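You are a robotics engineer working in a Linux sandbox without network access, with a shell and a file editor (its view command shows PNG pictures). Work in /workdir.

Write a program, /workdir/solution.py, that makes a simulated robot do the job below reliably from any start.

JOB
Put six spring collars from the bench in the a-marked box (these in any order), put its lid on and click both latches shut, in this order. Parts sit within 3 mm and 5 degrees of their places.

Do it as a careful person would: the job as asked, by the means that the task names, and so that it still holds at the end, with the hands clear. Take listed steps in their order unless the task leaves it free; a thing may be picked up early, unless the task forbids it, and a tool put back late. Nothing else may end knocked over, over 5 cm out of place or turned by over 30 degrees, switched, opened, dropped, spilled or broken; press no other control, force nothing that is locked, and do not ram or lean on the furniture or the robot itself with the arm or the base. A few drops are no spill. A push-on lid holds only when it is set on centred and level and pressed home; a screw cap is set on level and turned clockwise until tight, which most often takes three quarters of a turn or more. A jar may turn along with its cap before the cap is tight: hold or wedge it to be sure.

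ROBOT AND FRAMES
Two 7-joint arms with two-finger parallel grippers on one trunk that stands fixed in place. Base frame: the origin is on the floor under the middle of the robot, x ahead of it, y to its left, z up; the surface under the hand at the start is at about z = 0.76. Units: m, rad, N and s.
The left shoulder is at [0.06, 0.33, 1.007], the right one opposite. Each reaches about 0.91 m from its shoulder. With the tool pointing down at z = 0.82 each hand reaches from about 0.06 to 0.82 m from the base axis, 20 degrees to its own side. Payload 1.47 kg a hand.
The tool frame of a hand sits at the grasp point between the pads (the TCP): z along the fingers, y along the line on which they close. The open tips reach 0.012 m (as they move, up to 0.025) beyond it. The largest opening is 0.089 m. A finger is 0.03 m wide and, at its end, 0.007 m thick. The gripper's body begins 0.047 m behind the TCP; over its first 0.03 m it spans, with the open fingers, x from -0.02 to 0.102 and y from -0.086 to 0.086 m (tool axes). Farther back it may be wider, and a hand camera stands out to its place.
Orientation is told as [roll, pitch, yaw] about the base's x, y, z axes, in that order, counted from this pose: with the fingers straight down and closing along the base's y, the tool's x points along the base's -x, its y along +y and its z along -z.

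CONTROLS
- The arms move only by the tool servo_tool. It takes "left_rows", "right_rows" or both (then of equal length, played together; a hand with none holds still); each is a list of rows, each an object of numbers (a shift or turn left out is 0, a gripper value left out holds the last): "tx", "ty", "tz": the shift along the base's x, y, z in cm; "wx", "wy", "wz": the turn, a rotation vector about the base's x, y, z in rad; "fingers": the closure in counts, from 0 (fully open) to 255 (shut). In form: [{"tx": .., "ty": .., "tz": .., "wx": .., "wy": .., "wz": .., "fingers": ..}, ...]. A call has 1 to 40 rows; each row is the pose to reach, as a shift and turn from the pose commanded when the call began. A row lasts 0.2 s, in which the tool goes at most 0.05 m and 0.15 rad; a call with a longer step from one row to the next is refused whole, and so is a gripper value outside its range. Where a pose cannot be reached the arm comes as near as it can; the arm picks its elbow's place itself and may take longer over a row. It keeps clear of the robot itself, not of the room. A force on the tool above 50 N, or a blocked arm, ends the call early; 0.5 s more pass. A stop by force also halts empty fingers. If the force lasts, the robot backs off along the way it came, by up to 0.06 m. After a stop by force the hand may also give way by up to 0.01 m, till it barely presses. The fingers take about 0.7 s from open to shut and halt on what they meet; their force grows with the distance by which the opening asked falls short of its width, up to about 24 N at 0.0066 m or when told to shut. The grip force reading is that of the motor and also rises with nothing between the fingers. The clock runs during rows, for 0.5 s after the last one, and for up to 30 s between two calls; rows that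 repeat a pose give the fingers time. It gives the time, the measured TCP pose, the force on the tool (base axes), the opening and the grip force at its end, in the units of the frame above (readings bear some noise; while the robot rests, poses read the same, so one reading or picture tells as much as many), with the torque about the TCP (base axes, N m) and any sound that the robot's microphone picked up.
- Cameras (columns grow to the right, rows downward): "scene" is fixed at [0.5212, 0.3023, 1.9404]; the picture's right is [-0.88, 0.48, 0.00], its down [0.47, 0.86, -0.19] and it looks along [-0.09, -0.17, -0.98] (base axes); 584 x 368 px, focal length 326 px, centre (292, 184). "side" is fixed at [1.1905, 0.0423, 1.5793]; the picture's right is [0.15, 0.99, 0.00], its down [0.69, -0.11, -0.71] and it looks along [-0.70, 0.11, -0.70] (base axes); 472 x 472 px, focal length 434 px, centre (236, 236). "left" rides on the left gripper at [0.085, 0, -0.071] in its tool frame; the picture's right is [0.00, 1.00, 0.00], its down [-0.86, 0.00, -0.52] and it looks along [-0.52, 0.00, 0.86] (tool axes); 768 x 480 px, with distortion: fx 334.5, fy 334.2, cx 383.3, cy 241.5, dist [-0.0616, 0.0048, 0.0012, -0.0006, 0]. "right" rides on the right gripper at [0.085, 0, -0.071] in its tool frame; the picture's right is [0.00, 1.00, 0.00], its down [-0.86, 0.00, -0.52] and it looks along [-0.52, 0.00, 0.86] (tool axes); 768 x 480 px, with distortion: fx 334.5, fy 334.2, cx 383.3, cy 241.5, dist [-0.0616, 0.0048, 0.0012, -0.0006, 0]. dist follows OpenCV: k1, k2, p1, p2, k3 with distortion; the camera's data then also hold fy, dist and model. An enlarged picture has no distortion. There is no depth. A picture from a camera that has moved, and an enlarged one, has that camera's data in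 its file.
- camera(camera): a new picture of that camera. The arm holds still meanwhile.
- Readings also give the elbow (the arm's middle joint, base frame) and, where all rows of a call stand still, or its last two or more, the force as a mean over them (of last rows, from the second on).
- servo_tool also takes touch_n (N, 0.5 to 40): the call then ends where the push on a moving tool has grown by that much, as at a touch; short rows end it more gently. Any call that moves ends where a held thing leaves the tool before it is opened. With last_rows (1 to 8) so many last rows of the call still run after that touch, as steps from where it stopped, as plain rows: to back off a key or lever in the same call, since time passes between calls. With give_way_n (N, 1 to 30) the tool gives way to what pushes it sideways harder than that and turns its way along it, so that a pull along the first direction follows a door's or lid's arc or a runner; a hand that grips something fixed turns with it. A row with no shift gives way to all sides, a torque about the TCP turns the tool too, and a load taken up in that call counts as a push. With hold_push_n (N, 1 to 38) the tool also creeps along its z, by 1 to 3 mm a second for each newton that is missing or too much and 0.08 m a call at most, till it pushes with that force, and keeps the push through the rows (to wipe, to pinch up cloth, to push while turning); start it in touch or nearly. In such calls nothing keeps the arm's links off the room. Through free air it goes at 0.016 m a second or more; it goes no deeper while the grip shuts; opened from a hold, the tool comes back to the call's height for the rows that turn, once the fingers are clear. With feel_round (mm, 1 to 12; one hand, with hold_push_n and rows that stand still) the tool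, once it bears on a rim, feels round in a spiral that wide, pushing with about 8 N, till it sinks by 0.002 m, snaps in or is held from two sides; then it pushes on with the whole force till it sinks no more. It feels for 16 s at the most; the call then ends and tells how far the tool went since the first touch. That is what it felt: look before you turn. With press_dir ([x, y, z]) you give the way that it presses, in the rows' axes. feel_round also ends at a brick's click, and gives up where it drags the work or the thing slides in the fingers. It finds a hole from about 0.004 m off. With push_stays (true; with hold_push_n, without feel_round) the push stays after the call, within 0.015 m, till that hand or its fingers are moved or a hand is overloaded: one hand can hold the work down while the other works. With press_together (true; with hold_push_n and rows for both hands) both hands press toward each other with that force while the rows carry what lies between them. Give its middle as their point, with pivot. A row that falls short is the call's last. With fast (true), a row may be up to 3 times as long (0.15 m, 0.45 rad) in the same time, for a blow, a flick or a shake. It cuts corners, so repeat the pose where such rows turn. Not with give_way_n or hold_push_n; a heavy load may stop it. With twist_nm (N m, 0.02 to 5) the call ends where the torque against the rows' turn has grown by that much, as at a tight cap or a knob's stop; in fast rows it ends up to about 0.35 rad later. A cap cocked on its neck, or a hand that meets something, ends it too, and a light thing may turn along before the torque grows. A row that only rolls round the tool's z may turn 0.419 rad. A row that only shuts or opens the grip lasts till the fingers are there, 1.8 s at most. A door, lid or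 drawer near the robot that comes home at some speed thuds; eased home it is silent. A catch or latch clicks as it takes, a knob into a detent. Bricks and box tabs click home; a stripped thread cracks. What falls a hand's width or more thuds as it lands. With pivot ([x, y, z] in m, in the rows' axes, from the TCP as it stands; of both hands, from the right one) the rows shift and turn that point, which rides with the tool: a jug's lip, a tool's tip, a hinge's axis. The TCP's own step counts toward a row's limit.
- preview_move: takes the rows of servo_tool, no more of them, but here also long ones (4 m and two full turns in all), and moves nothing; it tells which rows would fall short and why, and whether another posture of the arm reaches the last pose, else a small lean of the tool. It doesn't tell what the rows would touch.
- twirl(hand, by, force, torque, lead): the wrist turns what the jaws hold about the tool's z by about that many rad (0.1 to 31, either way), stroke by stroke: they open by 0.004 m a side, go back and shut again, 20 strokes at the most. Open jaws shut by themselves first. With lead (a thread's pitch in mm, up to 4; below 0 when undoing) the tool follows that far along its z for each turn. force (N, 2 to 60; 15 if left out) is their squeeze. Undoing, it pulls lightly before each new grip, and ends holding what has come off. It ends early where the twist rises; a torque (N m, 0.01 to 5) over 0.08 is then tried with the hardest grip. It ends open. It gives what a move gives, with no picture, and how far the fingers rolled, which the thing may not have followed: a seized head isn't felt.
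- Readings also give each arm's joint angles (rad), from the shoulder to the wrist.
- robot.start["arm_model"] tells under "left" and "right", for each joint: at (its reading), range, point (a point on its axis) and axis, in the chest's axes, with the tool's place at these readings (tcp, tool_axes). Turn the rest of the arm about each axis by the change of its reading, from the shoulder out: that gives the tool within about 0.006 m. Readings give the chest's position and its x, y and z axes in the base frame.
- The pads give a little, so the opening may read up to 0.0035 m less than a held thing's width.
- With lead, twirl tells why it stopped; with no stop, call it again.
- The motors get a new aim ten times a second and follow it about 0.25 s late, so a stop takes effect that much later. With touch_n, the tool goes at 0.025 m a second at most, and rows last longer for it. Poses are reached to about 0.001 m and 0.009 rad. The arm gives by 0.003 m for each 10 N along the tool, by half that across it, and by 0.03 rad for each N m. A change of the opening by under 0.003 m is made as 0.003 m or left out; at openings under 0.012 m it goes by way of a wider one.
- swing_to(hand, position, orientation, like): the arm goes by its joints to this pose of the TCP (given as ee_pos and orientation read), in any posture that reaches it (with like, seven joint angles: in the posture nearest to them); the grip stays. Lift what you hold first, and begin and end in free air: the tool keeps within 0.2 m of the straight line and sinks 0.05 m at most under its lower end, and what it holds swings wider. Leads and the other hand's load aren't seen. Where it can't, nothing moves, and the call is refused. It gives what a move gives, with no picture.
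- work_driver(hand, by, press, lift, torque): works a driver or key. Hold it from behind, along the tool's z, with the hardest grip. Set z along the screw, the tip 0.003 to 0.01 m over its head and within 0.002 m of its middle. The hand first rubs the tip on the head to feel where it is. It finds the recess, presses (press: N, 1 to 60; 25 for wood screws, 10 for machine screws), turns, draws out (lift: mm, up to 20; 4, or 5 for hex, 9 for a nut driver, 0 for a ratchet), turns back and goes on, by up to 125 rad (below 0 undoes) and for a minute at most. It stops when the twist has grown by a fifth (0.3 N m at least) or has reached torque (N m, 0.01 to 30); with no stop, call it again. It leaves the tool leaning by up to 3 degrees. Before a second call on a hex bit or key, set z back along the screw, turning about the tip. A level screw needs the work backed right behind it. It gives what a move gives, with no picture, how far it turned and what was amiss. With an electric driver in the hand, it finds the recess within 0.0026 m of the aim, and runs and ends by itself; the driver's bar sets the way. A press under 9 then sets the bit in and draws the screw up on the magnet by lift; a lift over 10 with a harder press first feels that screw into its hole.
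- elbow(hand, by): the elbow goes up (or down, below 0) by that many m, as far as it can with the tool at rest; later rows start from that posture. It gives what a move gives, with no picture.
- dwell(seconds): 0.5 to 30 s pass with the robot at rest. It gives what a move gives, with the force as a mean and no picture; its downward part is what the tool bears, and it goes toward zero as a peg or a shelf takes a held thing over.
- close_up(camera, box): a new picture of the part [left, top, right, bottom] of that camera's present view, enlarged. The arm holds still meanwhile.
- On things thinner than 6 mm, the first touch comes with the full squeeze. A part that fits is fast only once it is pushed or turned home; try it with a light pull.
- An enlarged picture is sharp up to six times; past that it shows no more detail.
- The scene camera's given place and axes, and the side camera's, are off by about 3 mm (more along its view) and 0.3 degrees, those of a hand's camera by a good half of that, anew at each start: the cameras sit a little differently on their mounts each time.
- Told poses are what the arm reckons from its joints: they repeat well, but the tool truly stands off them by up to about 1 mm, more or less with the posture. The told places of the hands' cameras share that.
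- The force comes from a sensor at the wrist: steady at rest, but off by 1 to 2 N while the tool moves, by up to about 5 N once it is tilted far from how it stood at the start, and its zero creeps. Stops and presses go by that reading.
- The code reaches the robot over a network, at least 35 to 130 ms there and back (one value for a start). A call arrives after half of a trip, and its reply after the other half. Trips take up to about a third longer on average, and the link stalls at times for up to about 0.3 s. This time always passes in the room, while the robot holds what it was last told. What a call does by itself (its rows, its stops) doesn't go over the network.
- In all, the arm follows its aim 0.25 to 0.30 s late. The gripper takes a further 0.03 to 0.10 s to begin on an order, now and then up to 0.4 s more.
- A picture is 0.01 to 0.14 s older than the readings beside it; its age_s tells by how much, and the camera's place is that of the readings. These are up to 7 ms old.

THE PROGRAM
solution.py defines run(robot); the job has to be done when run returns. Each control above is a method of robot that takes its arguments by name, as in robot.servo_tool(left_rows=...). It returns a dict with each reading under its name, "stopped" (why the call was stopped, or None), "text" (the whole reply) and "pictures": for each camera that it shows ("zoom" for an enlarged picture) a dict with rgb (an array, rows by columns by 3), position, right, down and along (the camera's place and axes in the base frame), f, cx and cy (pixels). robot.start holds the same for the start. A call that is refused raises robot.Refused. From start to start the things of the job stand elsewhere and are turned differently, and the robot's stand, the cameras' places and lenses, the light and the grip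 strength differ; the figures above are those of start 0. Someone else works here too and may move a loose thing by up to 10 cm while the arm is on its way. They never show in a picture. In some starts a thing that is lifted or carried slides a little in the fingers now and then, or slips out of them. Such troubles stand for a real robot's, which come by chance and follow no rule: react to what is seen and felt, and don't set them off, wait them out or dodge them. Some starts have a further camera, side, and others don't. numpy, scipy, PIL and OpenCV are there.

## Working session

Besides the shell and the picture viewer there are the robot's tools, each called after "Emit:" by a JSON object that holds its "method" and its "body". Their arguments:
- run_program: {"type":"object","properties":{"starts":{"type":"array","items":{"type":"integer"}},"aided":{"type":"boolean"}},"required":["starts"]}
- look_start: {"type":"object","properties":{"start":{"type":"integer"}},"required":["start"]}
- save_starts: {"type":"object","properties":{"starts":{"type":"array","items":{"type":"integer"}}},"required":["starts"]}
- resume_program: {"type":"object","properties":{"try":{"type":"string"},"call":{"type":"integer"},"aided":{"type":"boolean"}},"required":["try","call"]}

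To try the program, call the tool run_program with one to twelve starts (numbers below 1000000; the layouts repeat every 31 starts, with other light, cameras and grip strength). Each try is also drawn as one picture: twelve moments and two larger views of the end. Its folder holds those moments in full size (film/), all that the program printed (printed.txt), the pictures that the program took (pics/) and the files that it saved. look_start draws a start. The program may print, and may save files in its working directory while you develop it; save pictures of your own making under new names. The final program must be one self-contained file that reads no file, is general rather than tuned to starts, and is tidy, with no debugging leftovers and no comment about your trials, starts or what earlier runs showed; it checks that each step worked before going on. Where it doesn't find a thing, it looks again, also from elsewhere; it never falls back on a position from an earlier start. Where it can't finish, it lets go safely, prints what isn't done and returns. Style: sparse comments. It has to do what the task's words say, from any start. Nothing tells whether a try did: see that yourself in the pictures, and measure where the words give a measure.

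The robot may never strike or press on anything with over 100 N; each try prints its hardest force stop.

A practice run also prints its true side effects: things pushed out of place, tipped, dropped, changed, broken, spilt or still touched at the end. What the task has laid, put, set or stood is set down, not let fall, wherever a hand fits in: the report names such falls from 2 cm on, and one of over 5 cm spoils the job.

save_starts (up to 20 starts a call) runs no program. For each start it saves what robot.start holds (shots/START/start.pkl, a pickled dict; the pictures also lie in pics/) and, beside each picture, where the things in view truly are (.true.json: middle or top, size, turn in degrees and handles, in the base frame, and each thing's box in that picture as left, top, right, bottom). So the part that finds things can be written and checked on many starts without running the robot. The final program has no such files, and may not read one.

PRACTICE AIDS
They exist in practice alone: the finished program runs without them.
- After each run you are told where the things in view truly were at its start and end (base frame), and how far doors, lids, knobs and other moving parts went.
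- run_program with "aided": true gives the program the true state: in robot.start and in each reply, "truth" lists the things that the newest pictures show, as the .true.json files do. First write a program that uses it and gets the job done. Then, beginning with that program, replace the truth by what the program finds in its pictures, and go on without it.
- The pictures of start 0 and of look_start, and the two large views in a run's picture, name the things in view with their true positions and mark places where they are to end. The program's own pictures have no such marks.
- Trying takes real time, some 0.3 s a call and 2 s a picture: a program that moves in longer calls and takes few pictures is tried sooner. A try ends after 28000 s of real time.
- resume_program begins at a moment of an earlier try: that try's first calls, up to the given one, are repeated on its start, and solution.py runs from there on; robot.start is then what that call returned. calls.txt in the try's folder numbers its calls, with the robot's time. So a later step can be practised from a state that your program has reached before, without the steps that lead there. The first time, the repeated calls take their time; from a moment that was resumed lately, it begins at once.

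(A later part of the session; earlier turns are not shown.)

Emit:
{"method": "run_program", "body": {"starts": [4,34,37,39,45,48,49,50,51,52], "aided": true}}

```text
start 4: the program ran to its end; ended at 642 s after 345 calls; force stops 0; side effects: none; picture: runs/039_start4/film.png
truly, at the start (base frame, m): spring collar middle [0.689, -0.177, 0.771], turned -110.0 degrees; A-marked box top [0.543, 0.105, 0.763], turned -26.0 degrees; spring collar middle [0.65, -0.331, 0.771], turned 6.0 degrees; spring collar middle [0.393, -0.203, 0.771], turned -3.0 degrees; spring collar middle [0.41, -0.11, 0.771], turned 0.0 degrees; spring collar middle [0.539, -0.212, 0.771], turned -2.0 degrees; spring collar middle [0.47, -0.335, 0.771], turned -16.0 degrees; A-marked box middle [0.543, 0.105, 0.848], turned -26.0 degrees; A-marked box lid middle [0.549, 0.443, 0.768], turned 15.0 degrees; A-marked box front latch middle [0.417, 0.167, 0.911], turned to 165.0 degrees (shut 0.0, open 165.0); grey latch tongue middle [0.408, 0.171, 0.904], turned to 0.0 degrees (shut 0.0, open 20.0); A-marked box rear latch middle [0.669, 0.044, 0.911], turned to 165.0 degrees (shut 0.0, open 165.0); grey latch tongue middle [0.678, 0.039, 0.904], turned to 0.0 degrees (shut 0.0, open 20.0); collar grip middle [0.39, -0.124, 0.775], turned to -0.0 degrees (shut 0.0, open 40.0); collar grip middle [0.373, -0.216, 0.775], turned to -0.0 degrees (shut 0.0, open 40.0); collar grip middle [0.519, -0.225, 0.775], turned to -0.0 degrees (shut 0.0, open 40.0)
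truly, at the end (base frame, m): A-marked box middle [0.545, 0.105, 0.848], turned -25.0 degrees; A-marked box lid middle [0.545, 0.105, 0.933], turned -25.0 degrees; red gym shorts middle [0.452, 0.716, 0.79], its own corners (two of the hem, then the upper outer ends) [[0.408, 0.604, 0.785], [0.381, 0.718, 0.761], [0.528, 0.752, 0.762], [0.428, 0.582, 0.767]], the middle of its top edge [0.575, 0.682, 0.776], 19% lying open
truly, parts that move: A-marked box front latch turns from 0 (shut) to 165 (open) degrees: 165 at the start, -0 to 165 on the way, -0 at the end; grey latch tongue turns from 0 (shut) to 20 (open) degrees: 0 at the start, 0 to 0 on the way, 0 at the end; A-marked box rear latch turns from 0 (shut) to 165 (open) degrees: 165 at the start, -0 to 165 on the way, -0 at the end; grey latch tongue turns from 0 (shut) to 20 (open) degrees: 0 at the start, 0 to 0 on the way, 0 at the end; collar grip turns from 0 (shut) to 40 (open) degrees: -0 at the start, -0 to -0 on the way, -0 at the end; collar grip turns from 0 (shut) to 40 (open) degrees: -0 at the start, -0 to -0 on the way, -0 at the end; collar grip turns from 0 (shut) to 40 (open) degrees: -0 at the start, -0 to -0 on the way, -0 at the end; collar grip turns from 0 (shut) to 40 (open) degrees: -0 at the start, -0 to -0 on the way, -0 at the end
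lid level 7.6 -1.2
flick right 0 30.0 60.0
pinch right gap 0.0272 climb 2.2 True
flick right 1 -55.0 60.0
pinch left gap 0.0296 climb 2.5 False
the latch did not click; trying again
flick right 1 -55.0 60.0
pinch left gap 0.0268 climb 3.2 False
the latch did not click; trying again
flick right 1 -55.0 60.0
pinch left gap 0.0268 climb 3.1 False
the latch did not click; trying again
flick right 1 -55.0 60.0
pinch left gap 0.0272 climb 3.0 False
the latch did not click; trying again
Not done: 1 of the latches did not click shut.

start 34: the program ran to its end; ended at 510 s after 286 calls; force stops 0; side effects: none; picture: runs/039_start34/film.png
truly, at the start (base frame, m): spring collar middle [0.423, -0.336, 0.771], turned 15.0 degrees; A-marked box top [0.508, 0.16, 0.763], turned 73.0 degrees; spring collar middle [0.554, -0.187, 0.771], turned 3.0 degrees; spring collar middle [0.388, -0.215, 0.771], turned -5.0 degrees; spring collar middle [0.7, -0.149, 0.771], turned -99.0 degrees; spring collar middle [0.403, -0.111, 0.771], turned -1.0 degrees; spring collar middle [0.651, -0.339, 0.771], turned -16.0 degrees; A-marked box middle [0.508, 0.16, 0.848], turned 73.0 degrees; A-marked box lid middle [0.536, 0.467, 0.768], turned -3.0 degrees; A-marked box front latch middle [0.466, 0.026, 0.911], turned to 165.0 degrees (shut 0.0, open 165.0); grey latch tongue middle [0.463, 0.017, 0.904], turned to 0.0 degrees (shut 0.0, open 20.0); collar grip middle [0.367, -0.227, 0.775], turned to -0.0 degrees (shut 0.0, open 40.0); collar grip middle [0.383, -0.125, 0.775], turned to -0.0 degrees (shut 0.0, open 40.0); collar grip middle [0.408, -0.355, 0.775], turned to -0.0 degrees (shut 0.0, open 40.0); collar grip middle [0.536, -0.202, 0.775],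 turned to -0.0 degrees (shut 0.0, open 40.0); A-marked box rear latch middle [0.549, 0.295, 0.911], turned to 165.0 degrees (shut 0.0, open 165.0)
truly, at the end (base frame, m): spring collar middle [0.505, 0.116, 0.774], turned 74.0 degrees; A-marked box top [0.508, 0.159, 0.763], turned 73.0 degrees; spring collar middle [0.513, 0.191, 0.774], turned -107.0 degrees; spring collar middle [0.503, 0.111, 0.795], turned 81.0 degrees; spring collar middle [0.505, 0.122, 0.815], turned 72.0 degrees; spring collar middle [0.513, 0.196, 0.795], turned -106.0 degrees; spring collar middle [0.514, 0.201, 0.815], turned -99.0 degrees; A-marked box middle [0.508, 0.159, 0.848], turned 73.0 degrees; A-marked box lid middle [0.509, 0.158, 0.933], turned 73.0 degrees; red gym shorts middle [0.452, 0.716, 0.79], its own corners (two of the hem, then the upper outer ends) [[0.408, 0.603, 0.785], [0.381, 0.718, 0.761], [0.528, 0.752, 0.762], [0.428, 0.582, 0.767]], the middle of its top edge [0.575, 0.681, 0.776], 19% lying open; grey latch tongue middle [0.546, 0.284, 0.943], turned to -0.0 degrees (shut 0.0, open 20.0); A-marked box rear latch middle [0.548, 0.291, 0.933], turned to -0.0 degrees (shut 0.0, open 165.0)
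truly, parts that move: A-marked box front latch turns from 0 (shut) to 165 (open) degrees: 165 at the start, -0 to 165 on the way, -0 at the end; grey latch tongue turns from 0 (shut) to 20 (open) degrees: 0 at the start, 0 to 2.1 on the way, -0 at the end; collar grip turns from 0 (shut) to 40 (open) degrees: -0 at the start, -0 to -0 on the way, -0 at the end; collar grip turns from 0 (shut) to 40 (open) degrees: -0 at the start, -0 to -0 on the way, -0 at the end; collar grip turns from 0 (shut) to 40 (open) degrees: -0 at the start, -0 to -0 on the way, -0 at the end; collar grip turns from 0 (shut) to 40 (open) degrees: -0 at the start, -0 to -0 on the way, -0 at the end; A-marked box rear latch turns from 0 (shut) to 165 (open) degrees: 165 at the start, -0 to 165 on the way, -0 at the end; grey latch tongue turns from 0 (shut) to 20 (open) degrees: 0 at the start, 0 to 0 on the way, 0 at the end
lid level 7.0 2.1
the lid did not drop into its seat; trying again
lid level 6.4 -1.4
flick left 1 0.0 60.0
pinch left gap 0.0274 climb 2.2 True
flick left 0 0.0 60.0
pinch left gap 0.0274 climb 2.5 True
Done.

start 37: the program ran to its end; ended at 439 s after 251 calls; force stops 0; side effects: none; picture: runs/039_start37/film.png
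truly, at the start (base frame, m): spring collar middle [0.759, -0.076, 0.771], turned -94.0 degrees; A-marked box top [0.612, 0.207, 0.763], turned 77.0 degrees; spring collar middle [0.447, -0.008, 0.771], turned 0.0 degrees; spring collar middle [0.621, -0.057, 0.771], turned -2.0 degrees; spring collar middle [0.528, -0.241, 0.771], turned 15.0 degrees; spring collar middle [0.441, -0.106, 0.771], turned -1.0 degrees; spring collar middle [0.689, -0.216, 0.771], turned 2.0 degrees; A-marked box middle [0.612, 0.207, 0.848], turned 77.0 degrees; A-marked box lid middle [0.615, 0.545, 0.768], turned -3.0 degrees; A-marked box front latch middle [0.58, 0.07, 0.911], turned to 165.0 degrees (shut 0.0, open 165.0); grey latch tongue middle [0.578, 0.061, 0.904], turned to 0.0 degrees (shut 0.0, open 20.0); A-marked box rear latch middle [0.644, 0.344, 0.911], turned to 165.0 degrees (shut 0.0, open 165.0); grey latch tongue middle [0.646, 0.354, 0.904], turned to 0.0 degrees (shut 0.0, open 20.0); collar grip middle [0.421, -0.119, 0.775], turned to -0.0 degrees (shut 0.0, open 40.0); collar grip middle [0.428, -0.022, 0.775], turned to -0.0 degrees (shut 0.0, open 40.0); collar grip middle [0.513, -0.26, 0.775], turned to -0.0 degrees (shut 0.0, open 40.0)
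truly, at the end (base frame, m): spring collar middle [0.615, 0.162, 0.774], turned 77.0 degrees; A-marked box top [0.612, 0.207, 0.763], turned 77.0 degrees; spring collar middle [0.609, 0.253, 0.774], turned -101.0 degrees; spring collar middle [0.614, 0.162, 0.795], turned 78.0 degrees; spring collar middle [0.61, 0.255, 0.795], turned -102.0 degrees; spring collar middle [0.615, 0.162, 0.816], turned 80.0 degrees; spring collar middle [0.609, 0.25, 0.816], turned -102.0 degrees; A-marked box middle [0.612, 0.207, 0.848], turned 77.0 degrees; A-marked box lid middle [0.613, 0.207, 0.933], turned 77.0 degrees
truly, parts that move: A-marked box front latch turns from 0 (shut) to 165 (open) degrees: 165 at the start, -0 to 165 on the way, -0 at the end; grey latch tongue turns from 0 (shut) to 20 (open) degrees: 0 at the start, 0 to 0 on the way, 0 at the end; A-marked box rear latch turns from 0 (shut) to 165 (open) degrees: 165 at the start, -0 to 165 on the way, -0 at the end; grey latch tongue turns from 0 (shut) to 20 (open) degrees: 0 at the start, 0 to 0 on the way, 0 at the end; collar grip turns from 0 (shut) to 40 (open) degrees: -0 at the start, -0 to -0 on the way, -0 at the end; collar grip turns from 0 (shut) to 40 (open) degrees: -0 at the start, -0 to -0 on the way, -0 at the end; collar grip turns from 0 (shut) to 40 (open) degrees: -0 at the start, -0 to -0 on the way, -0 at the end; collar grip turns from 0 (shut) to 40 (open) degrees: -0 at the start, -0 to -0 on the way, -0 at the end
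lid level -1.0 -1.7
flick left 1 -15.0 60.0
pinch left gap 0.026 climb 4.0 True
flick left 0 15.0 60.0
pinch left gap 0.0268 climb 3.5 True
Done.

start 39: the program ran to its end; ended at 469 s after 279 calls; force stops 0; side effects: none; picture: runs/039_start39/film.png
truly, at the start (base frame, m): spring collar middle [0.394, -0.006, 0.771], turned 8.0 degrees; A-marked box top [0.518, 0.28, 0.763], turned 89.0 degrees; spring collar middle [0.481, -0.245, 0.771], turned -12.0 degrees; spring collar middle [0.41, -0.114, 0.771], turned 0.0 degrees; spring collar middle [0.565, -0.041, 0.771], turned -3.0 degrees; spring collar middle [0.702, -0.054, 0.771], turned -99.0 degrees; spring collar middle [0.65, -0.248, 0.771], turned -24.0 degrees; A-marked box middle [0.518, 0.28, 0.848], turned 89.0 degrees; A-marked box lid middle [0.474, 0.563, 0.768], turned 6.0 degrees; A-marked box front latch middle [0.515, 0.139, 0.911], turned to 165.0 degrees (shut 0.0, open 165.0); grey latch tongue middle [0.515, 0.129, 0.904], turned to 0.0 degrees (shut 0.0, open 20.0); collar grip middle [0.39, -0.128, 0.775], turned to -0.0 degrees (shut 0.0, open 40.0); collar grip middle [0.377, -0.023, 0.775], turned to -0.0 degrees (shut 0.0, open 40.0); A-marked box rear latch middle [0.52, 0.42, 0.911], turned to 165.0 degrees (shut 0.0, open 165.0); grey latch tongue middle [0.521, 0.43, 0.904], turned to 0.0 degrees (shut 0.0, open 20.0); collar grip middle [0.545, -0.054, 0.775], turned to -0.0 degrees (shut 0.0, open 40.0)
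truly, at the end (base frame, m): A-marked box top [0.518, 0.279, 0.763], turned 89.0 degrees; spring collar middle [0.507, 0.323, 0.774], turned -90.0 degrees; spring collar middle [0.508, 0.324, 0.795], turned -87.0 degrees; spring collar middle [0.527, 0.231, 0.815], turned 93.0 degrees; spring collar middle [0.508, 0.326, 0.816], turned -86.0 degrees; A-marked box middle [0.518, 0.279, 0.848], turned 89.0 degrees; A-marked box lid middle [0.519, 0.279, 0.933], turned 89.0 degrees; grey latch tongue middle [0.52, 0.41, 0.943], turned to -0.0 degrees (shut 0.0, open 20.0); A-marked box rear latch middle [0.52, 0.418, 0.933], turned to -0.0 degrees (shut 0.0, open 165.0); grey strap end middle [0.52, 0.32, 0.937], turned to 0.0 degrees (shut 0.0, open 33.0); A-marked box lid handle middle [0.519, 0.279, 0.937], slid to -0.0 (shut 0.0, open 0.022); collar grip middle [0.493, 0.344, 0.819], turned to -0.0 degrees (shut 0.0, open 40.0); grey strap end middle [0.518, 0.239, 0.937], turned to 0.0 degrees (shut 0.0, open 33.0)
truly, parts that move: A-marked box front latch turns from 0 (shut) to 165 (open) degrees: 165 at the start, -0 to 165 on the way, -0 at the end; grey latch tongue turns from 0 (shut) to 20 (open) degrees: 0 at the start, 0 to 0 on the way, 0 at the end; collar grip turns from 0 (shut) to 40 (open) degrees: -0 at the start, -0 to -0 on the way, -0 at the end; collar grip turns from 0 (shut) to 40 (open) degrees: -0 at the start, -0 to -0 on the way, -0 at the end; A-marked box rear latch turns from 0 (shut) to 165 (open) degrees: 165 at the start, -0 to 165 on the way, -0 at the end; grey latch tongue turns from 0 (shut) to 20 (open) degrees: 0 at the start, 0 to 0 on the way, 0 at the end; collar grip turns from 0 (shut) to 40 (open) degrees: -0 at the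 start, -0 to -0 on the way, -0 at the end; collar grip turns from 0 (shut) to 40 (open) degrees: -0 at the start, -0 to -0 on the way, -0 at the end
lid level 7.3 2.4
the lid did not drop into its seat; trying again
lid level 6.1 -2.0
flick left 1 0.0 60.0
pinch left gap 0.0275 climb 2.3 True
flick left 0 0.0 60.0
pinch left gap 0.0275 climb 2.4 True
Done.

start 45: the program ran to its end; ended at 758 s after 469 calls; force stops 0; side effects: none; picture: runs/039_start45/film.png
truly, at the start (base frame, m): spring collar middle [0.618, -0.085, 0.771], turned 5.0 degrees; A-marked box top [0.576, 0.231, 0.763], turned -99.0 degrees; spring collar middle [0.751, -0.025, 0.771], turned -97.0 degrees; spring collar middle [0.718, -0.238, 0.771], turned -14.0 degrees; spring collar middle [0.496, -0.23, 0.771], turned 7.0 degrees; spring collar middle [0.45, -0.005, 0.771], turned 2.0 degrees; spring collar middle [0.441, -0.099, 0.771], turned -4.0 degrees; A-marked box middle [0.576, 0.231, 0.848], turned -99.0 degrees; A-marked box lid middle [0.625, 0.555, 0.768], turned 6.0 degrees; A-marked box rear latch middle [0.554, 0.092, 0.911], turned to 165.0 degrees (shut 0.0, open 165.0); grey latch tongue middle [0.552, 0.082, 0.904], turned to 0.0 degrees (shut 0.0, open 20.0); collar grip middle [0.421, -0.111, 0.775], turned to -0.0 degrees (shut 0.0, open 40.0); A-marked box front latch middle [0.599, 0.37, 0.911], turned to 165.0 degrees (shut 0.0, open 165.0); collar grip middle [0.431, -0.02, 0.775], turned to -0.0 degrees (shut 0.0, open 40.0); grey latch tongue middle [0.6, 0.379, 0.904], turned to 0.0 degrees (shut 0.0, open 20.0); collar grip middle [0.478, -0.246, 0.775], turned to -0.0 degrees (shut 0.0, open 40.0)
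truly, at the end (base frame, m): A-marked box top [0.576, 0.229, 0.763], turned -99.0 degrees; spring collar middle [0.572, 0.274, 0.774], turned -95.0 degrees; spring collar middle [0.573, 0.268, 0.795], turned -98.0 degrees; spring collar middle [0.584, 0.178, 0.816], turned 84.0 degrees; spring collar middle [0.571, 0.272, 0.815], turned -99.0 degrees; A-marked box middle [0.576, 0.229, 0.848], turned -99.0 degrees; A-marked box lid middle [0.577, 0.229, 0.933], turned 80.0 degrees; grey latch tongue middle [0.598, 0.358, 0.943], turned to -0.0 degrees (shut 0.0, open 20.0); A-marked box front latch middle [0.599, 0.366, 0.933], turned to -0.0 degrees (shut 0.0, open 165.0)
truly, parts that move: A-marked box rear latch turns from 0 (shut) to 165 (open) degrees: 165 at the start, -0 to 165 on the way, -0 at the end; grey latch tongue turns from 0 (shut) to 20 (open) degrees: 0 at the start, 0 to 0 on the way, 0 at the end; collar grip turns from 0 (shut) to 40 (open) degrees: -0 at the start, -0 to -0 on the way, -0 at the end; A-marked box front latch turns from 0 (shut) to 165 (open) degrees: 165 at the start, -0 to 165 on the way, -0 at the end; collar grip turns from 0 (shut) to 40 (open) degrees: -0 at the start, -0 to -0 on the way, -0 at the end; grey latch tongue turns from 0 (shut) to 20 (open) degrees: 0 at the start, 0 to 0 on the way, 0 at the end; collar grip turns from 0 (shut) to 40 (open) degrees: -0 at the start, -0 to -0 on the way, -0 at the end; collar grip turns from 0 (shut) to 40 (open) degrees: -0 at the start, -0 to -0 on the way, -0 at the end
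lid level 7.4 2.5
the lid did not drop into its seat; trying again
the lid slipped from the fingers; trying again
the lid has to lie flat first; trying again
lid level 6.9 2.7
the lid did not drop into its seat; trying again
lid level 5.4 2.2
the lid did not drop into its seat; trying again
lid level 6.3 2.5
the lid did not drop into its seat; trying again
lid level 4.2 -2.3
flick left 1 -15.0 60.0
pinch left gap 0.0265 climb 3.2 True
flick left 0 0.0 60.0
pinch left gap 0.0269 climb 3.1 True
Done.

start 48: the program ran to its end; ended at 485 s after 283 calls; force stops 0; side effects: none; picture: runs/039_start48/film.png
truly, at the start (base frame, m): spring collar middle [0.57, -0.2, 0.771], turned 0.0 degrees; A-marked box top [0.577, 0.131, 0.763], turned 32.0 degrees; spring collar middle [0.453, -0.329, 0.771], turned -20.0 degrees; spring collar middle [0.712, -0.118, 0.771], turned -89.0 degrees; spring collar middle [0.427, -0.214, 0.771], turned -2.0 degrees; spring collar middle [0.714, -0.333, 0.771], turned 5.0 degrees; spring collar middle [0.417, -0.109, 0.771], turned -7.0 degrees; A-marked box middle [0.577, 0.131, 0.848], turned 32.0 degrees; A-marked box lid middle [0.49, 0.417, 0.768], turned 4.0 degrees; A-marked box front latch middle [0.457, 0.057, 0.911], turned to 165.0 degrees (shut 0.0, open 165.0); grey latch tongue middle [0.449, 0.052, 0.904], turned to 0.0 degrees (shut 0.0, open 20.0); collar grip middle [0.408, -0.228, 0.775], turned to -0.0 degrees (shut 0.0, open 40.0); collar grip middle [0.43, -0.335, 0.775], turned to -0.0 degrees (shut 0.0, open 40.0); collar grip middle [0.396, -0.121, 0.775], turned to -0.0 degrees (shut 0.0, open 40.0); collar grip middle [0.55, -0.214, 0.775], turned to -0.0 degrees (shut 0.0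, open 40.0); A-marked box rear latch middle [0.696, 0.205, 0.911], turned to 165.0 degrees (shut 0.0, open 165.0)
truly, at the end (base frame, m): spring collar middle [0.551, 0.101, 0.815], turned 34.0 degrees; spring collar middle [0.609, 0.164, 0.816], turned -146.0 degrees; A-marked box middle [0.578, 0.131, 0.848], turned 31.0 degrees; A-marked box lid middle [0.578, 0.13, 0.933], turned 31.0 degrees; red gym shorts middle [0.452, 0.716, 0.79], its own corners (two of the hem, then the upper outer ends) [[0.408, 0.603, 0.785], [0.381, 0.718, 0.761], [0.528, 0.752, 0.762], [0.428, 0.582, 0.767]], the middle of its top edge [0.575, 0.681, 0.776], 19% lying open
truly, parts that move: A-marked box front latch turns from 0 (shut) to 165 (open) degrees: 165 at the start, -0 to 165 on the way, -0 at the end; grey latch tongue turns from 0 (shut) to 20 (open) degrees: 0 at the start, 0 to 0 on the way, 0 at the end; collar grip turns from 0 (shut) to 40 (open) degrees: -0 at the start, -0 to -0 on the way, -0 at the end; collar grip turns from 0 (shut) to 40 (open) degrees: -0 at the start, -0 to -0 on the way, -0 at the end; collar grip turns from 0 (shut) to 40 (open) degrees: -0 at the start, -0 to -0 on the way, -0 at the end; collar grip turns from 0 (shut) to 40 (open) degrees: -0 at the start, -0 to -0 on the way, -0 at the end; A-marked box rear latch turns from 0 (shut) to 165 (open) degrees: 165 at the start, -0 to 165 on the way, -0 at the end; grey latch tongue turns from 0 (shut) to 20 (open) degrees: 0 at the start, 0 to 0 on the way, 0 at the end
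no clear way for the left hand; trying again
no clear way for the left hand; trying again
lid level 3.5 -2.7
flick left 1 0.0 60.0
pinch left gap 0.0267 climb 1.7 True
flick left 0 55.0 60.0
pinch left gap 0.0267 climb 1.6 True
Done.

start 49: the program ran to its end; ended at 450 s after 244 calls; force stops 0; side effects: none; picture: runs/039_start49/film.png
truly, at the start (base frame, m): spring collar middle [0.755, -0.065, 0.771], turned -80.0 degrees; A-marked box top [0.656, 0.261, 0.763], turned -58.0 degrees; spring collar middle [0.702, -0.228, 0.771], turned -14.0 degrees; spring collar middle [0.434, -0.248, 0.771], turned -5.0 degrees; spring collar middle [0.616, -0.112, 0.771], turned -5.0 degrees; spring collar middle [0.445, -0.008, 0.771], turned 14.0 degrees; spring collar middle [0.438, -0.123, 0.771], turned -5.0 degrees; A-marked box middle [0.656, 0.261, 0.848], turned -58.0 degrees; A-marked box lid middle [0.505, 0.55, 0.768], turned 0.0 degrees; A-marked box front latch middle [0.582, 0.38, 0.911], turned to 165.0 degrees (shut 0.0, open 165.0); grey latch tongue middle [0.577, 0.388, 0.904], turned to 0.0 degrees (shut 0.0, open 20.0); collar grip middle [0.418, -0.136, 0.775], turned to -0.0 degrees (shut 0.0, open 40.0); A-marked box rear latch middle [0.73, 0.141, 0.911], turned to 165.0 degrees (shut 0.0, open 165.0); collar grip middle [0.43, -0.026, 0.775], turned to -0.0 degrees (shut 0.0, open 40.0); grey latch tongue middle [0.735, 0.133, 0.904], turned to 0.0 degrees (shut 0.0, open 20.0); collar grip middle [0.413, -0.26, 0.775], turned to -0.0 degrees (shut 0.0, open 40.0)
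truly, at the end (base frame, m): spring collar middle [0.685, 0.232, 0.774], turned 125.0 degrees; spring collar middle [0.622, 0.294, 0.774], turned -57.0 degrees; spring collar middle [0.683, 0.235, 0.795], turned 124.0 degrees; spring collar middle [0.626, 0.292, 0.795], turned -55.0 degrees; spring collar middle [0.683, 0.233, 0.815], turned 120.0 degrees; spring collar middle [0.623, 0.293, 0.815], turned -58.0 degrees; A-marked box middle [0.655, 0.261, 0.848], turned -58.0 degrees; A-marked box lid middle [0.656, 0.261, 0.933], turned -58.0 degrees; A-marked box front latch middle [0.582, 0.379, 0.933], turned to -0.0 degrees (shut 0.0, open 165.0); grey latch tongue middle [0.586, 0.372, 0.943], turned to -0.0 degrees (shut 0.0, open 20.0)
truly, parts that move: A-marked box front latch turns from 0 (shut) to 165 (open) degrees: 165 at the start, -0 to 165 on the way, -0 at the end; grey latch tongue turns from 0 (shut) to 20 (open) degrees: 0 at the start, 0 to 0 on the way, 0 at the end; collar grip turns from 0 (shut) to 40 (open) degrees: -0 at the start, -0 to -0 on the way, -0 at the end; A-marked box rear latch turns from 0 (shut) to 165 (open) degrees: 165 at the start, -0 to 165 on the way, -0 at the end; collar grip turns from 0 (shut) to 40 (open) degrees: -0 at the start, -0 to -0 on the way, -0 at the end; grey latch tongue turns from 0 (shut) to 20 (open) degrees: 0 at the start, 0 to 0 on the way, 0 at the end; collar grip turns from 0 (shut) to 40 (open) degrees: -0 at the start, -0 to -0 on the way, -0 at the end; collar grip turns from 0 (shut) to 40 (open) degrees: -0 at the start, -0 to -0 on the way, -0 at the end
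lid level 7.5 -2.0
flick left 0 0.0 60.0
pinch left gap 0.0267 climb 2.7 True
flick left 1 -63.0 60.0
pinch left gap 0.0265 climb 3.6 True
Done.

start 50: the program ran to its end; ended at 554 s after 335 calls; force stops 0; side effects: none; picture: runs/039_start50/film.png
truly, at the start (base frame, m): spring collar middle [0.709, -0.008, 0.771], turned -76.0 degrees; A-marked box top [0.534, 0.289, 0.763], turned 145.0 degrees; spring collar middle [0.472, -0.184, 0.771], turned 4.0 degrees; spring collar middle [0.563, 0.04, 0.771], turned -20.0 degrees; spring collar middle [0.399, 0.044, 0.771], turned 3.0 degrees; spring collar middle [0.401, -0.055, 0.771], turned -9.0 degrees; spring collar middle [0.692, -0.17, 0.771], turned 12.0 degrees; A-marked box middle [0.534, 0.289, 0.848], turned 145.0 degrees; A-marked box lid middle [0.477, 0.585, 0.768], turned -4.0 degrees; A-marked box rear latch middle [0.418, 0.369, 0.911], turned to 165.0 degrees (shut 0.0, open 165.0); grey latch tongue middle [0.41, 0.374, 0.904], turned to 0.0 degrees (shut 0.0, open 20.0); collar grip middle [0.379, -0.066, 0.775], turned to -0.0 degrees (shut 0.0, open 40.0); collar grip middle [0.38, 0.029, 0.775], turned to -0.0 degrees (shut 0.0, open 40.0); collar grip middle [0.454, -0.2, 0.775], turned to -0.0 degrees (shut 0.0, open 40.0); collar grip middle [0.54, 0.033, 0.775], turned to -0.0 degrees (shut 0.0, open 40.0); A-marked box front latch middle [0.65, 0.209, 0.911], turned to 165.0 degrees (shut 0.0, open 165.0)
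truly, at the end (base frame, m): spring collar middle [0.574, 0.27, 0.795], turned 146.0 degrees; spring collar middle [0.493, 0.305, 0.795], turned -28.0 degrees; spring collar middle [0.575, 0.269, 0.816], turned 147.0 degrees; spring collar middle [0.489, 0.307, 0.815], turned -31.0 degrees; A-marked box middle [0.536, 0.289, 0.848], turned 145.0 degrees; A-marked box lid middle [0.534, 0.289, 0.933], turned -35.0 degrees; grey latch tongue middle [0.428, 0.364, 0.943], turned to -0.0 degrees (shut 0.0, open 20.0); A-marked box rear latch middle [0.422, 0.368, 0.933], turned to -0.0 degrees (shut 0.0, open 165.0); grey strap end middle [0.501, 0.313, 0.937], turned to 0.0 degrees (shut 0.0, open 33.0); A-marked box lid handle middle [0.534, 0.289, 0.937], slid to -0.0 (shut 0.0, open 0.022); collar grip middle [0.465, 0.305, 0.819], turned to -0.0 degrees (shut 0.0, open 40.0)
truly, parts that move: A-marked box rear latch turns from 0 (shut) to 165 (open) degrees: 165 at the start, -0 to 165 on the way, -0 at the end; grey latch tongue turns from 0 (shut) to 20 (open) degrees: 0 at the start, 0 to 3.2 on the way, -0 at the end; collar grip turns from 0 (shut) to 40 (open) degrees: -0 at the start, -0 to -0 on the way, -0 at the end; collar grip turns from 0 (shut) to 40 (open) degrees: -0 at the start, -0 to -0 on the way, -0 at the end; collar grip turns from 0 (shut) to 40 (open) degrees: -0 at the start, -0 to -0 on the way, -0 at the end; collar grip turns from 0 (shut) to 40 (open) degrees: -0 at the start, -0 to -0 on the way, -0 at the end; A-marked box front latch turns from 0 (shut) to 165 (open) degrees: 165 at the start, 165 to 165 on the way, 165 at the end; grey latch tongue turns from 0 (shut) to 20 (open) degrees: 0 at the start, 0 to 0 on the way,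 0 at the end
no clear way for the left hand; trying again
no clear way for the left hand; trying again
lid level -1.7 -2.5
flick left 0 -45.0 60.0
pinch left gap 0.0272 climb 1.9 True
the lid was not found; trying again
the lid was not found; trying again
the lid was not found; trying again
the lid was not found; trying again
Not done: 1 of the latches did not click shut.

start 51: the program ran to its end; ended at 408 s after 242 calls; force stops 0; side effects: none; picture: runs/039_start51/film.png
truly, at the start (base frame, m): spring collar middle [0.535, -0.272, 0.771], turned -4.0 degrees; A-marked box top [0.545, 0.168, 0.763], turned -122.0 degrees; spring collar middle [0.618, -0.167, 0.771], turned 2.0 degrees; spring collar middle [0.746, -0.09, 0.771], turned -89.0 degrees; spring collar middle [0.467, -0.161, 0.771], turned -2.0 degrees; spring collar middle [0.453, -0.061, 0.771], turned -2.0 degrees; spring collar middle [0.716, -0.303, 0.771], turned -19.0 degrees; A-marked box middle [0.545, 0.168, 0.848], turned -122.0 degrees; A-marked box lid middle [0.553, 0.512, 0.768], turned 2.0 degrees; A-marked box rear latch middle [0.471, 0.049, 0.911], turned to 165.0 degrees (shut 0.0, open 165.0); grey latch tongue middle [0.466, 0.04, 0.904], turned to 0.0 degrees (shut 0.0, open 20.0); collar grip middle [0.447, -0.174, 0.775], turned to -0.0 degrees (shut 0.0, open 40.0); collar grip middle [0.515, -0.284, 0.775], turned to -0.0 degrees (shut 0.0, open 40.0); collar grip middle [0.433, -0.074, 0.775], turned to -0.0 degrees (shut 0.0, open 40.0); A-marked box front latch middle [0.619, 0.288, 0.911], turned to 165.0 degrees (shut 0.0, open 165.0); collar grip middle [0.599, -0.182, 0.775], turned to -0.0 degrees (shut 0.0, open 40.0)
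truly, at the end (base frame, m): spring collar middle [0.534, 0.128, 0.774], turned 61.0 degrees; spring collar middle [0.557, 0.206, 0.774], turned -124.0 degrees; spring collar middle [0.534, 0.125, 0.795], turned 58.0 degrees; spring collar middle [0.535, 0.125, 0.815], turned 56.0 degrees; spring collar middle [0.559, 0.212, 0.795], turned -119.0 degrees; spring collar middle [0.558, 0.207, 0.816], turned -118.0 degrees; A-marked box middle [0.545, 0.167, 0.848], turned -121.0 degrees; A-marked box lid middle [0.546, 0.167, 0.933], turned 59.0 degrees
truly, parts that move: A-marked box rear latch turns from 0 (shut) to 165 (open) degrees: 165 at the start, -0 to 165 on the way, -0 at the end; grey latch tongue turns from 0 (shut) to 20 (open) degrees: 0 at the start, 0 to 1.9 on the way, -0 at the end; collar grip turns from 0 (shut) to 40 (open) degrees: -0 at the start, -0 to -0 on the way, -0 at the end; collar grip turns from 0 (shut) to 40 (open) degrees: -0 at the start, -0 to -0 on the way, -0 at the end; collar grip turns from 0 (shut) to 40 (open) degrees: -0 at the start, -0 to -0 on the way, -0 at the end; A-marked box front latch turns from 0 (shut) to 165 (open) degrees: 165 at the start, -0 to 165 on the way, -0 at the end; collar grip turns from 0 (shut) to 40 (open) degrees: -0 at the start, -0 to -0 on the way, -0 at the end; grey latch tongue turns from 0 (shut) to 20 (open) degrees: 0 at the start, 0 to 0 on the way, 0 at the end
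lid level 0.0 -2.1
flick left 1 0.0 60.0
pinch left gap 0.0264 climb 3.3 True
flick left 0 30.0 60.0
pinch left gap 0.0264 climb 3.6 True
Done.

start 52: the program ran to its end; ended at 404 s after 217 calls; force stops 0; side effects: none; picture: runs/039_start52/film.png
truly, at the start (base frame, m): spring collar middle [0.358, -0.157, 0.771], turned 5.0 degrees; A-marked box top [0.494, 0.109, 0.763], turned -153.0 degrees; spring collar middle [0.659, -0.21, 0.771], turned -104.0 degrees; spring collar middle [0.351, -0.386, 0.771], turned -11.0 degrees; spring collar middle [0.372, -0.267, 0.771], turned -6.0 degrees; spring collar middle [0.522, -0.229, 0.771], turned -1.0 degrees; spring collar middle [0.595, -0.371, 0.771], turned -15.0 degrees; A-marked box middle [0.494, 0.109, 0.848], turned -153.0 degrees; A-marked box lid middle [0.492, 0.418, 0.768], turned 178.0 degrees; A-marked box rear latch middle [0.369, 0.045, 0.911], turned to 165.0 degrees (shut 0.0, open 165.0); grey latch tongue middle [0.36, 0.04, 0.904], turned to 0.0 degrees (shut 0.0, open 20.0); A-marked box front latch middle [0.619, 0.173, 0.911], turned to 165.0 degrees (shut 0.0, open 165.0); grey latch tongue middle [0.628, 0.177, 0.904], turned to 0.0 degrees (shut 0.0, open 20.0); collar grip middle [0.34, -0.172, 0.775], turned to -0.0 degrees (shut 0.0, open 40.0); collar grip middle [0.351, -0.278, 0.775], turned to -0.0 degrees (shut 0.0, open 40.0); collar grip middle [0.329, -0.396, 0.775], turned to -0.0 degrees (shut 0.0, open 40.0)
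truly, at the end (base frame, m): spring collar middle [0.467, 0.086, 0.774], turned 27.0 degrees; A-marked box top [0.494, 0.109, 0.763], turned -152.0 degrees; spring collar middle [0.525, 0.133, 0.774], turned -152.0 degrees; spring collar middle [0.46, 0.082, 0.795], turned 35.0 degrees; spring collar middle [0.529, 0.14, 0.795], turned -149.0 degrees; spring collar middle [0.465, 0.079, 0.815], turned 28.0 degrees; spring collar middle [0.528, 0.14, 0.815], turned -152.0 degrees; A-marked box middle [0.494, 0.109, 0.848], turned -152.0 degrees; A-marked box lid middle [0.494, 0.108, 0.933], turned -152.0 degrees; red gym shorts middle [0.402, 0.666, 0.79], its own corners (two of the hem, then the upper outer ends) [[0.358, 0.554, 0.785], [0.331, 0.668, 0.761], [0.478, 0.702, 0.762], [0.378, 0.532, 0.767]], the middle of its top edge [0.525, 0.631, 0.776], 19% lying open
truly, parts that move: A-marked box rear latch turns from 0 (shut) to 165 (open) degrees: 165 at the start, -0 to 165 on the way, -0 at the end; grey latch tongue turns from 0 (shut) to 20 (open) degrees: 0 at the start, 0 to 0 on the way, 0 at the end; A-marked box front latch turns from 0 (shut) to 165 (open) degrees: 165 at the start, -0 to 165 on the way, -0 at the end; grey latch tongue turns from 0 (shut) to 20 (open) degrees: 0 at the start, 0 to 0 on the way, 0 at the end; collar grip turns from 0 (shut) to 40 (open) degrees: -0 at the start, -0 to -0 on the way, -0 at the end; collar grip turns from 0 (shut) to 40 (open) degrees: -0 at the start, -0 to -0 on the way, -0 at the end; collar grip turns from 0 (shut) to 40 (open) degrees: -0 at the start, -0 to -0 on the way, -0 at the end; collar grip turns from 0 (shut) to 40 (open) degrees: -0 at the start, -0 to -0 on the way, -0 at the end
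lid level 3.1 -2.6
flick left 1 0.0 60.0
pinch left gap 0.0273 climb 1.7 True
flick left 0 45.0 60.0
pinch left gap 0.0273 climb 2.0 True
Done.
```

```bash
cd /workdir && ls && ls src dev runs | tail -120 && wc -l src/*.py
```

```text
build.sh
dev
ed.py
mg.py
mont.py
pics
runs
shots
solution.py
src
start0
summ.py
summ2.py
dev:
base.py
ex1.py
ex2.py
ex3.py
ex4.py
ex5.py
ex6.py
ex7.py
ex8.py
geo.py
r_l1.py
r_latch.py
r_lid.py
r_x1.py
r_x2.py
r_x3.py
r_x4.py
r_x5.py
resume.py
t_blue.py
t_box.py
t_col.py
t_free.py
t_latch.py
t_latch2.py
t_mask.py
t_out.py
t_plan.py
t_slide.py
t_tint.py
top.py
tv.py
wrap.py

runs:
003_start6
004_start8
005_start8
006_start8
007_start8
008_start8
009_start8
010_start8
011_start0
011_start2
012_start1
012_start13
012_start2
012_start5
013_start2
014_start2
015_start2
016_start0
016_start13
016_start2
016_start5
017_start2
017_start3
017_start33
017_start4
017_start64
018_start2
018_start3
019_start2
020_start0
020_start13
020_start2
021_start13
022_start5
023_start1
024_start13
025_start13
026_start13
027_start13
028_start13
029_start13
030_start0
031_start13
032_start1
033_start1
034_start1
035_start1
036_start1
037_start15
037_start16
037_start25
037_start30
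038_start10
038_start11
038_start12
038_start2
038_start30
038_start4
038_start7
038_start9
039_start34
039_start37
039_start39
039_start4
039_start45
039_start48
039_start49
039_start50
039_start51
039_start52

src:
a_head.py
b_vision.py
c_outline.py
d_arm.py
e_room.py
f_job.py
g_collars.py
h_lid.py
i_latch.py
z_run.py
   81 src/a_head.py
  160 src/b_vision.py
  137 src/c_outline.py
  217 src/d_arm.py
   76 src/e_room.py
  222 src/f_job.py
  206 src/g_collars.py
  102 src/h_lid.py
  158 src/i_latch.py
   25 src/z_run.py
 1384 total
```

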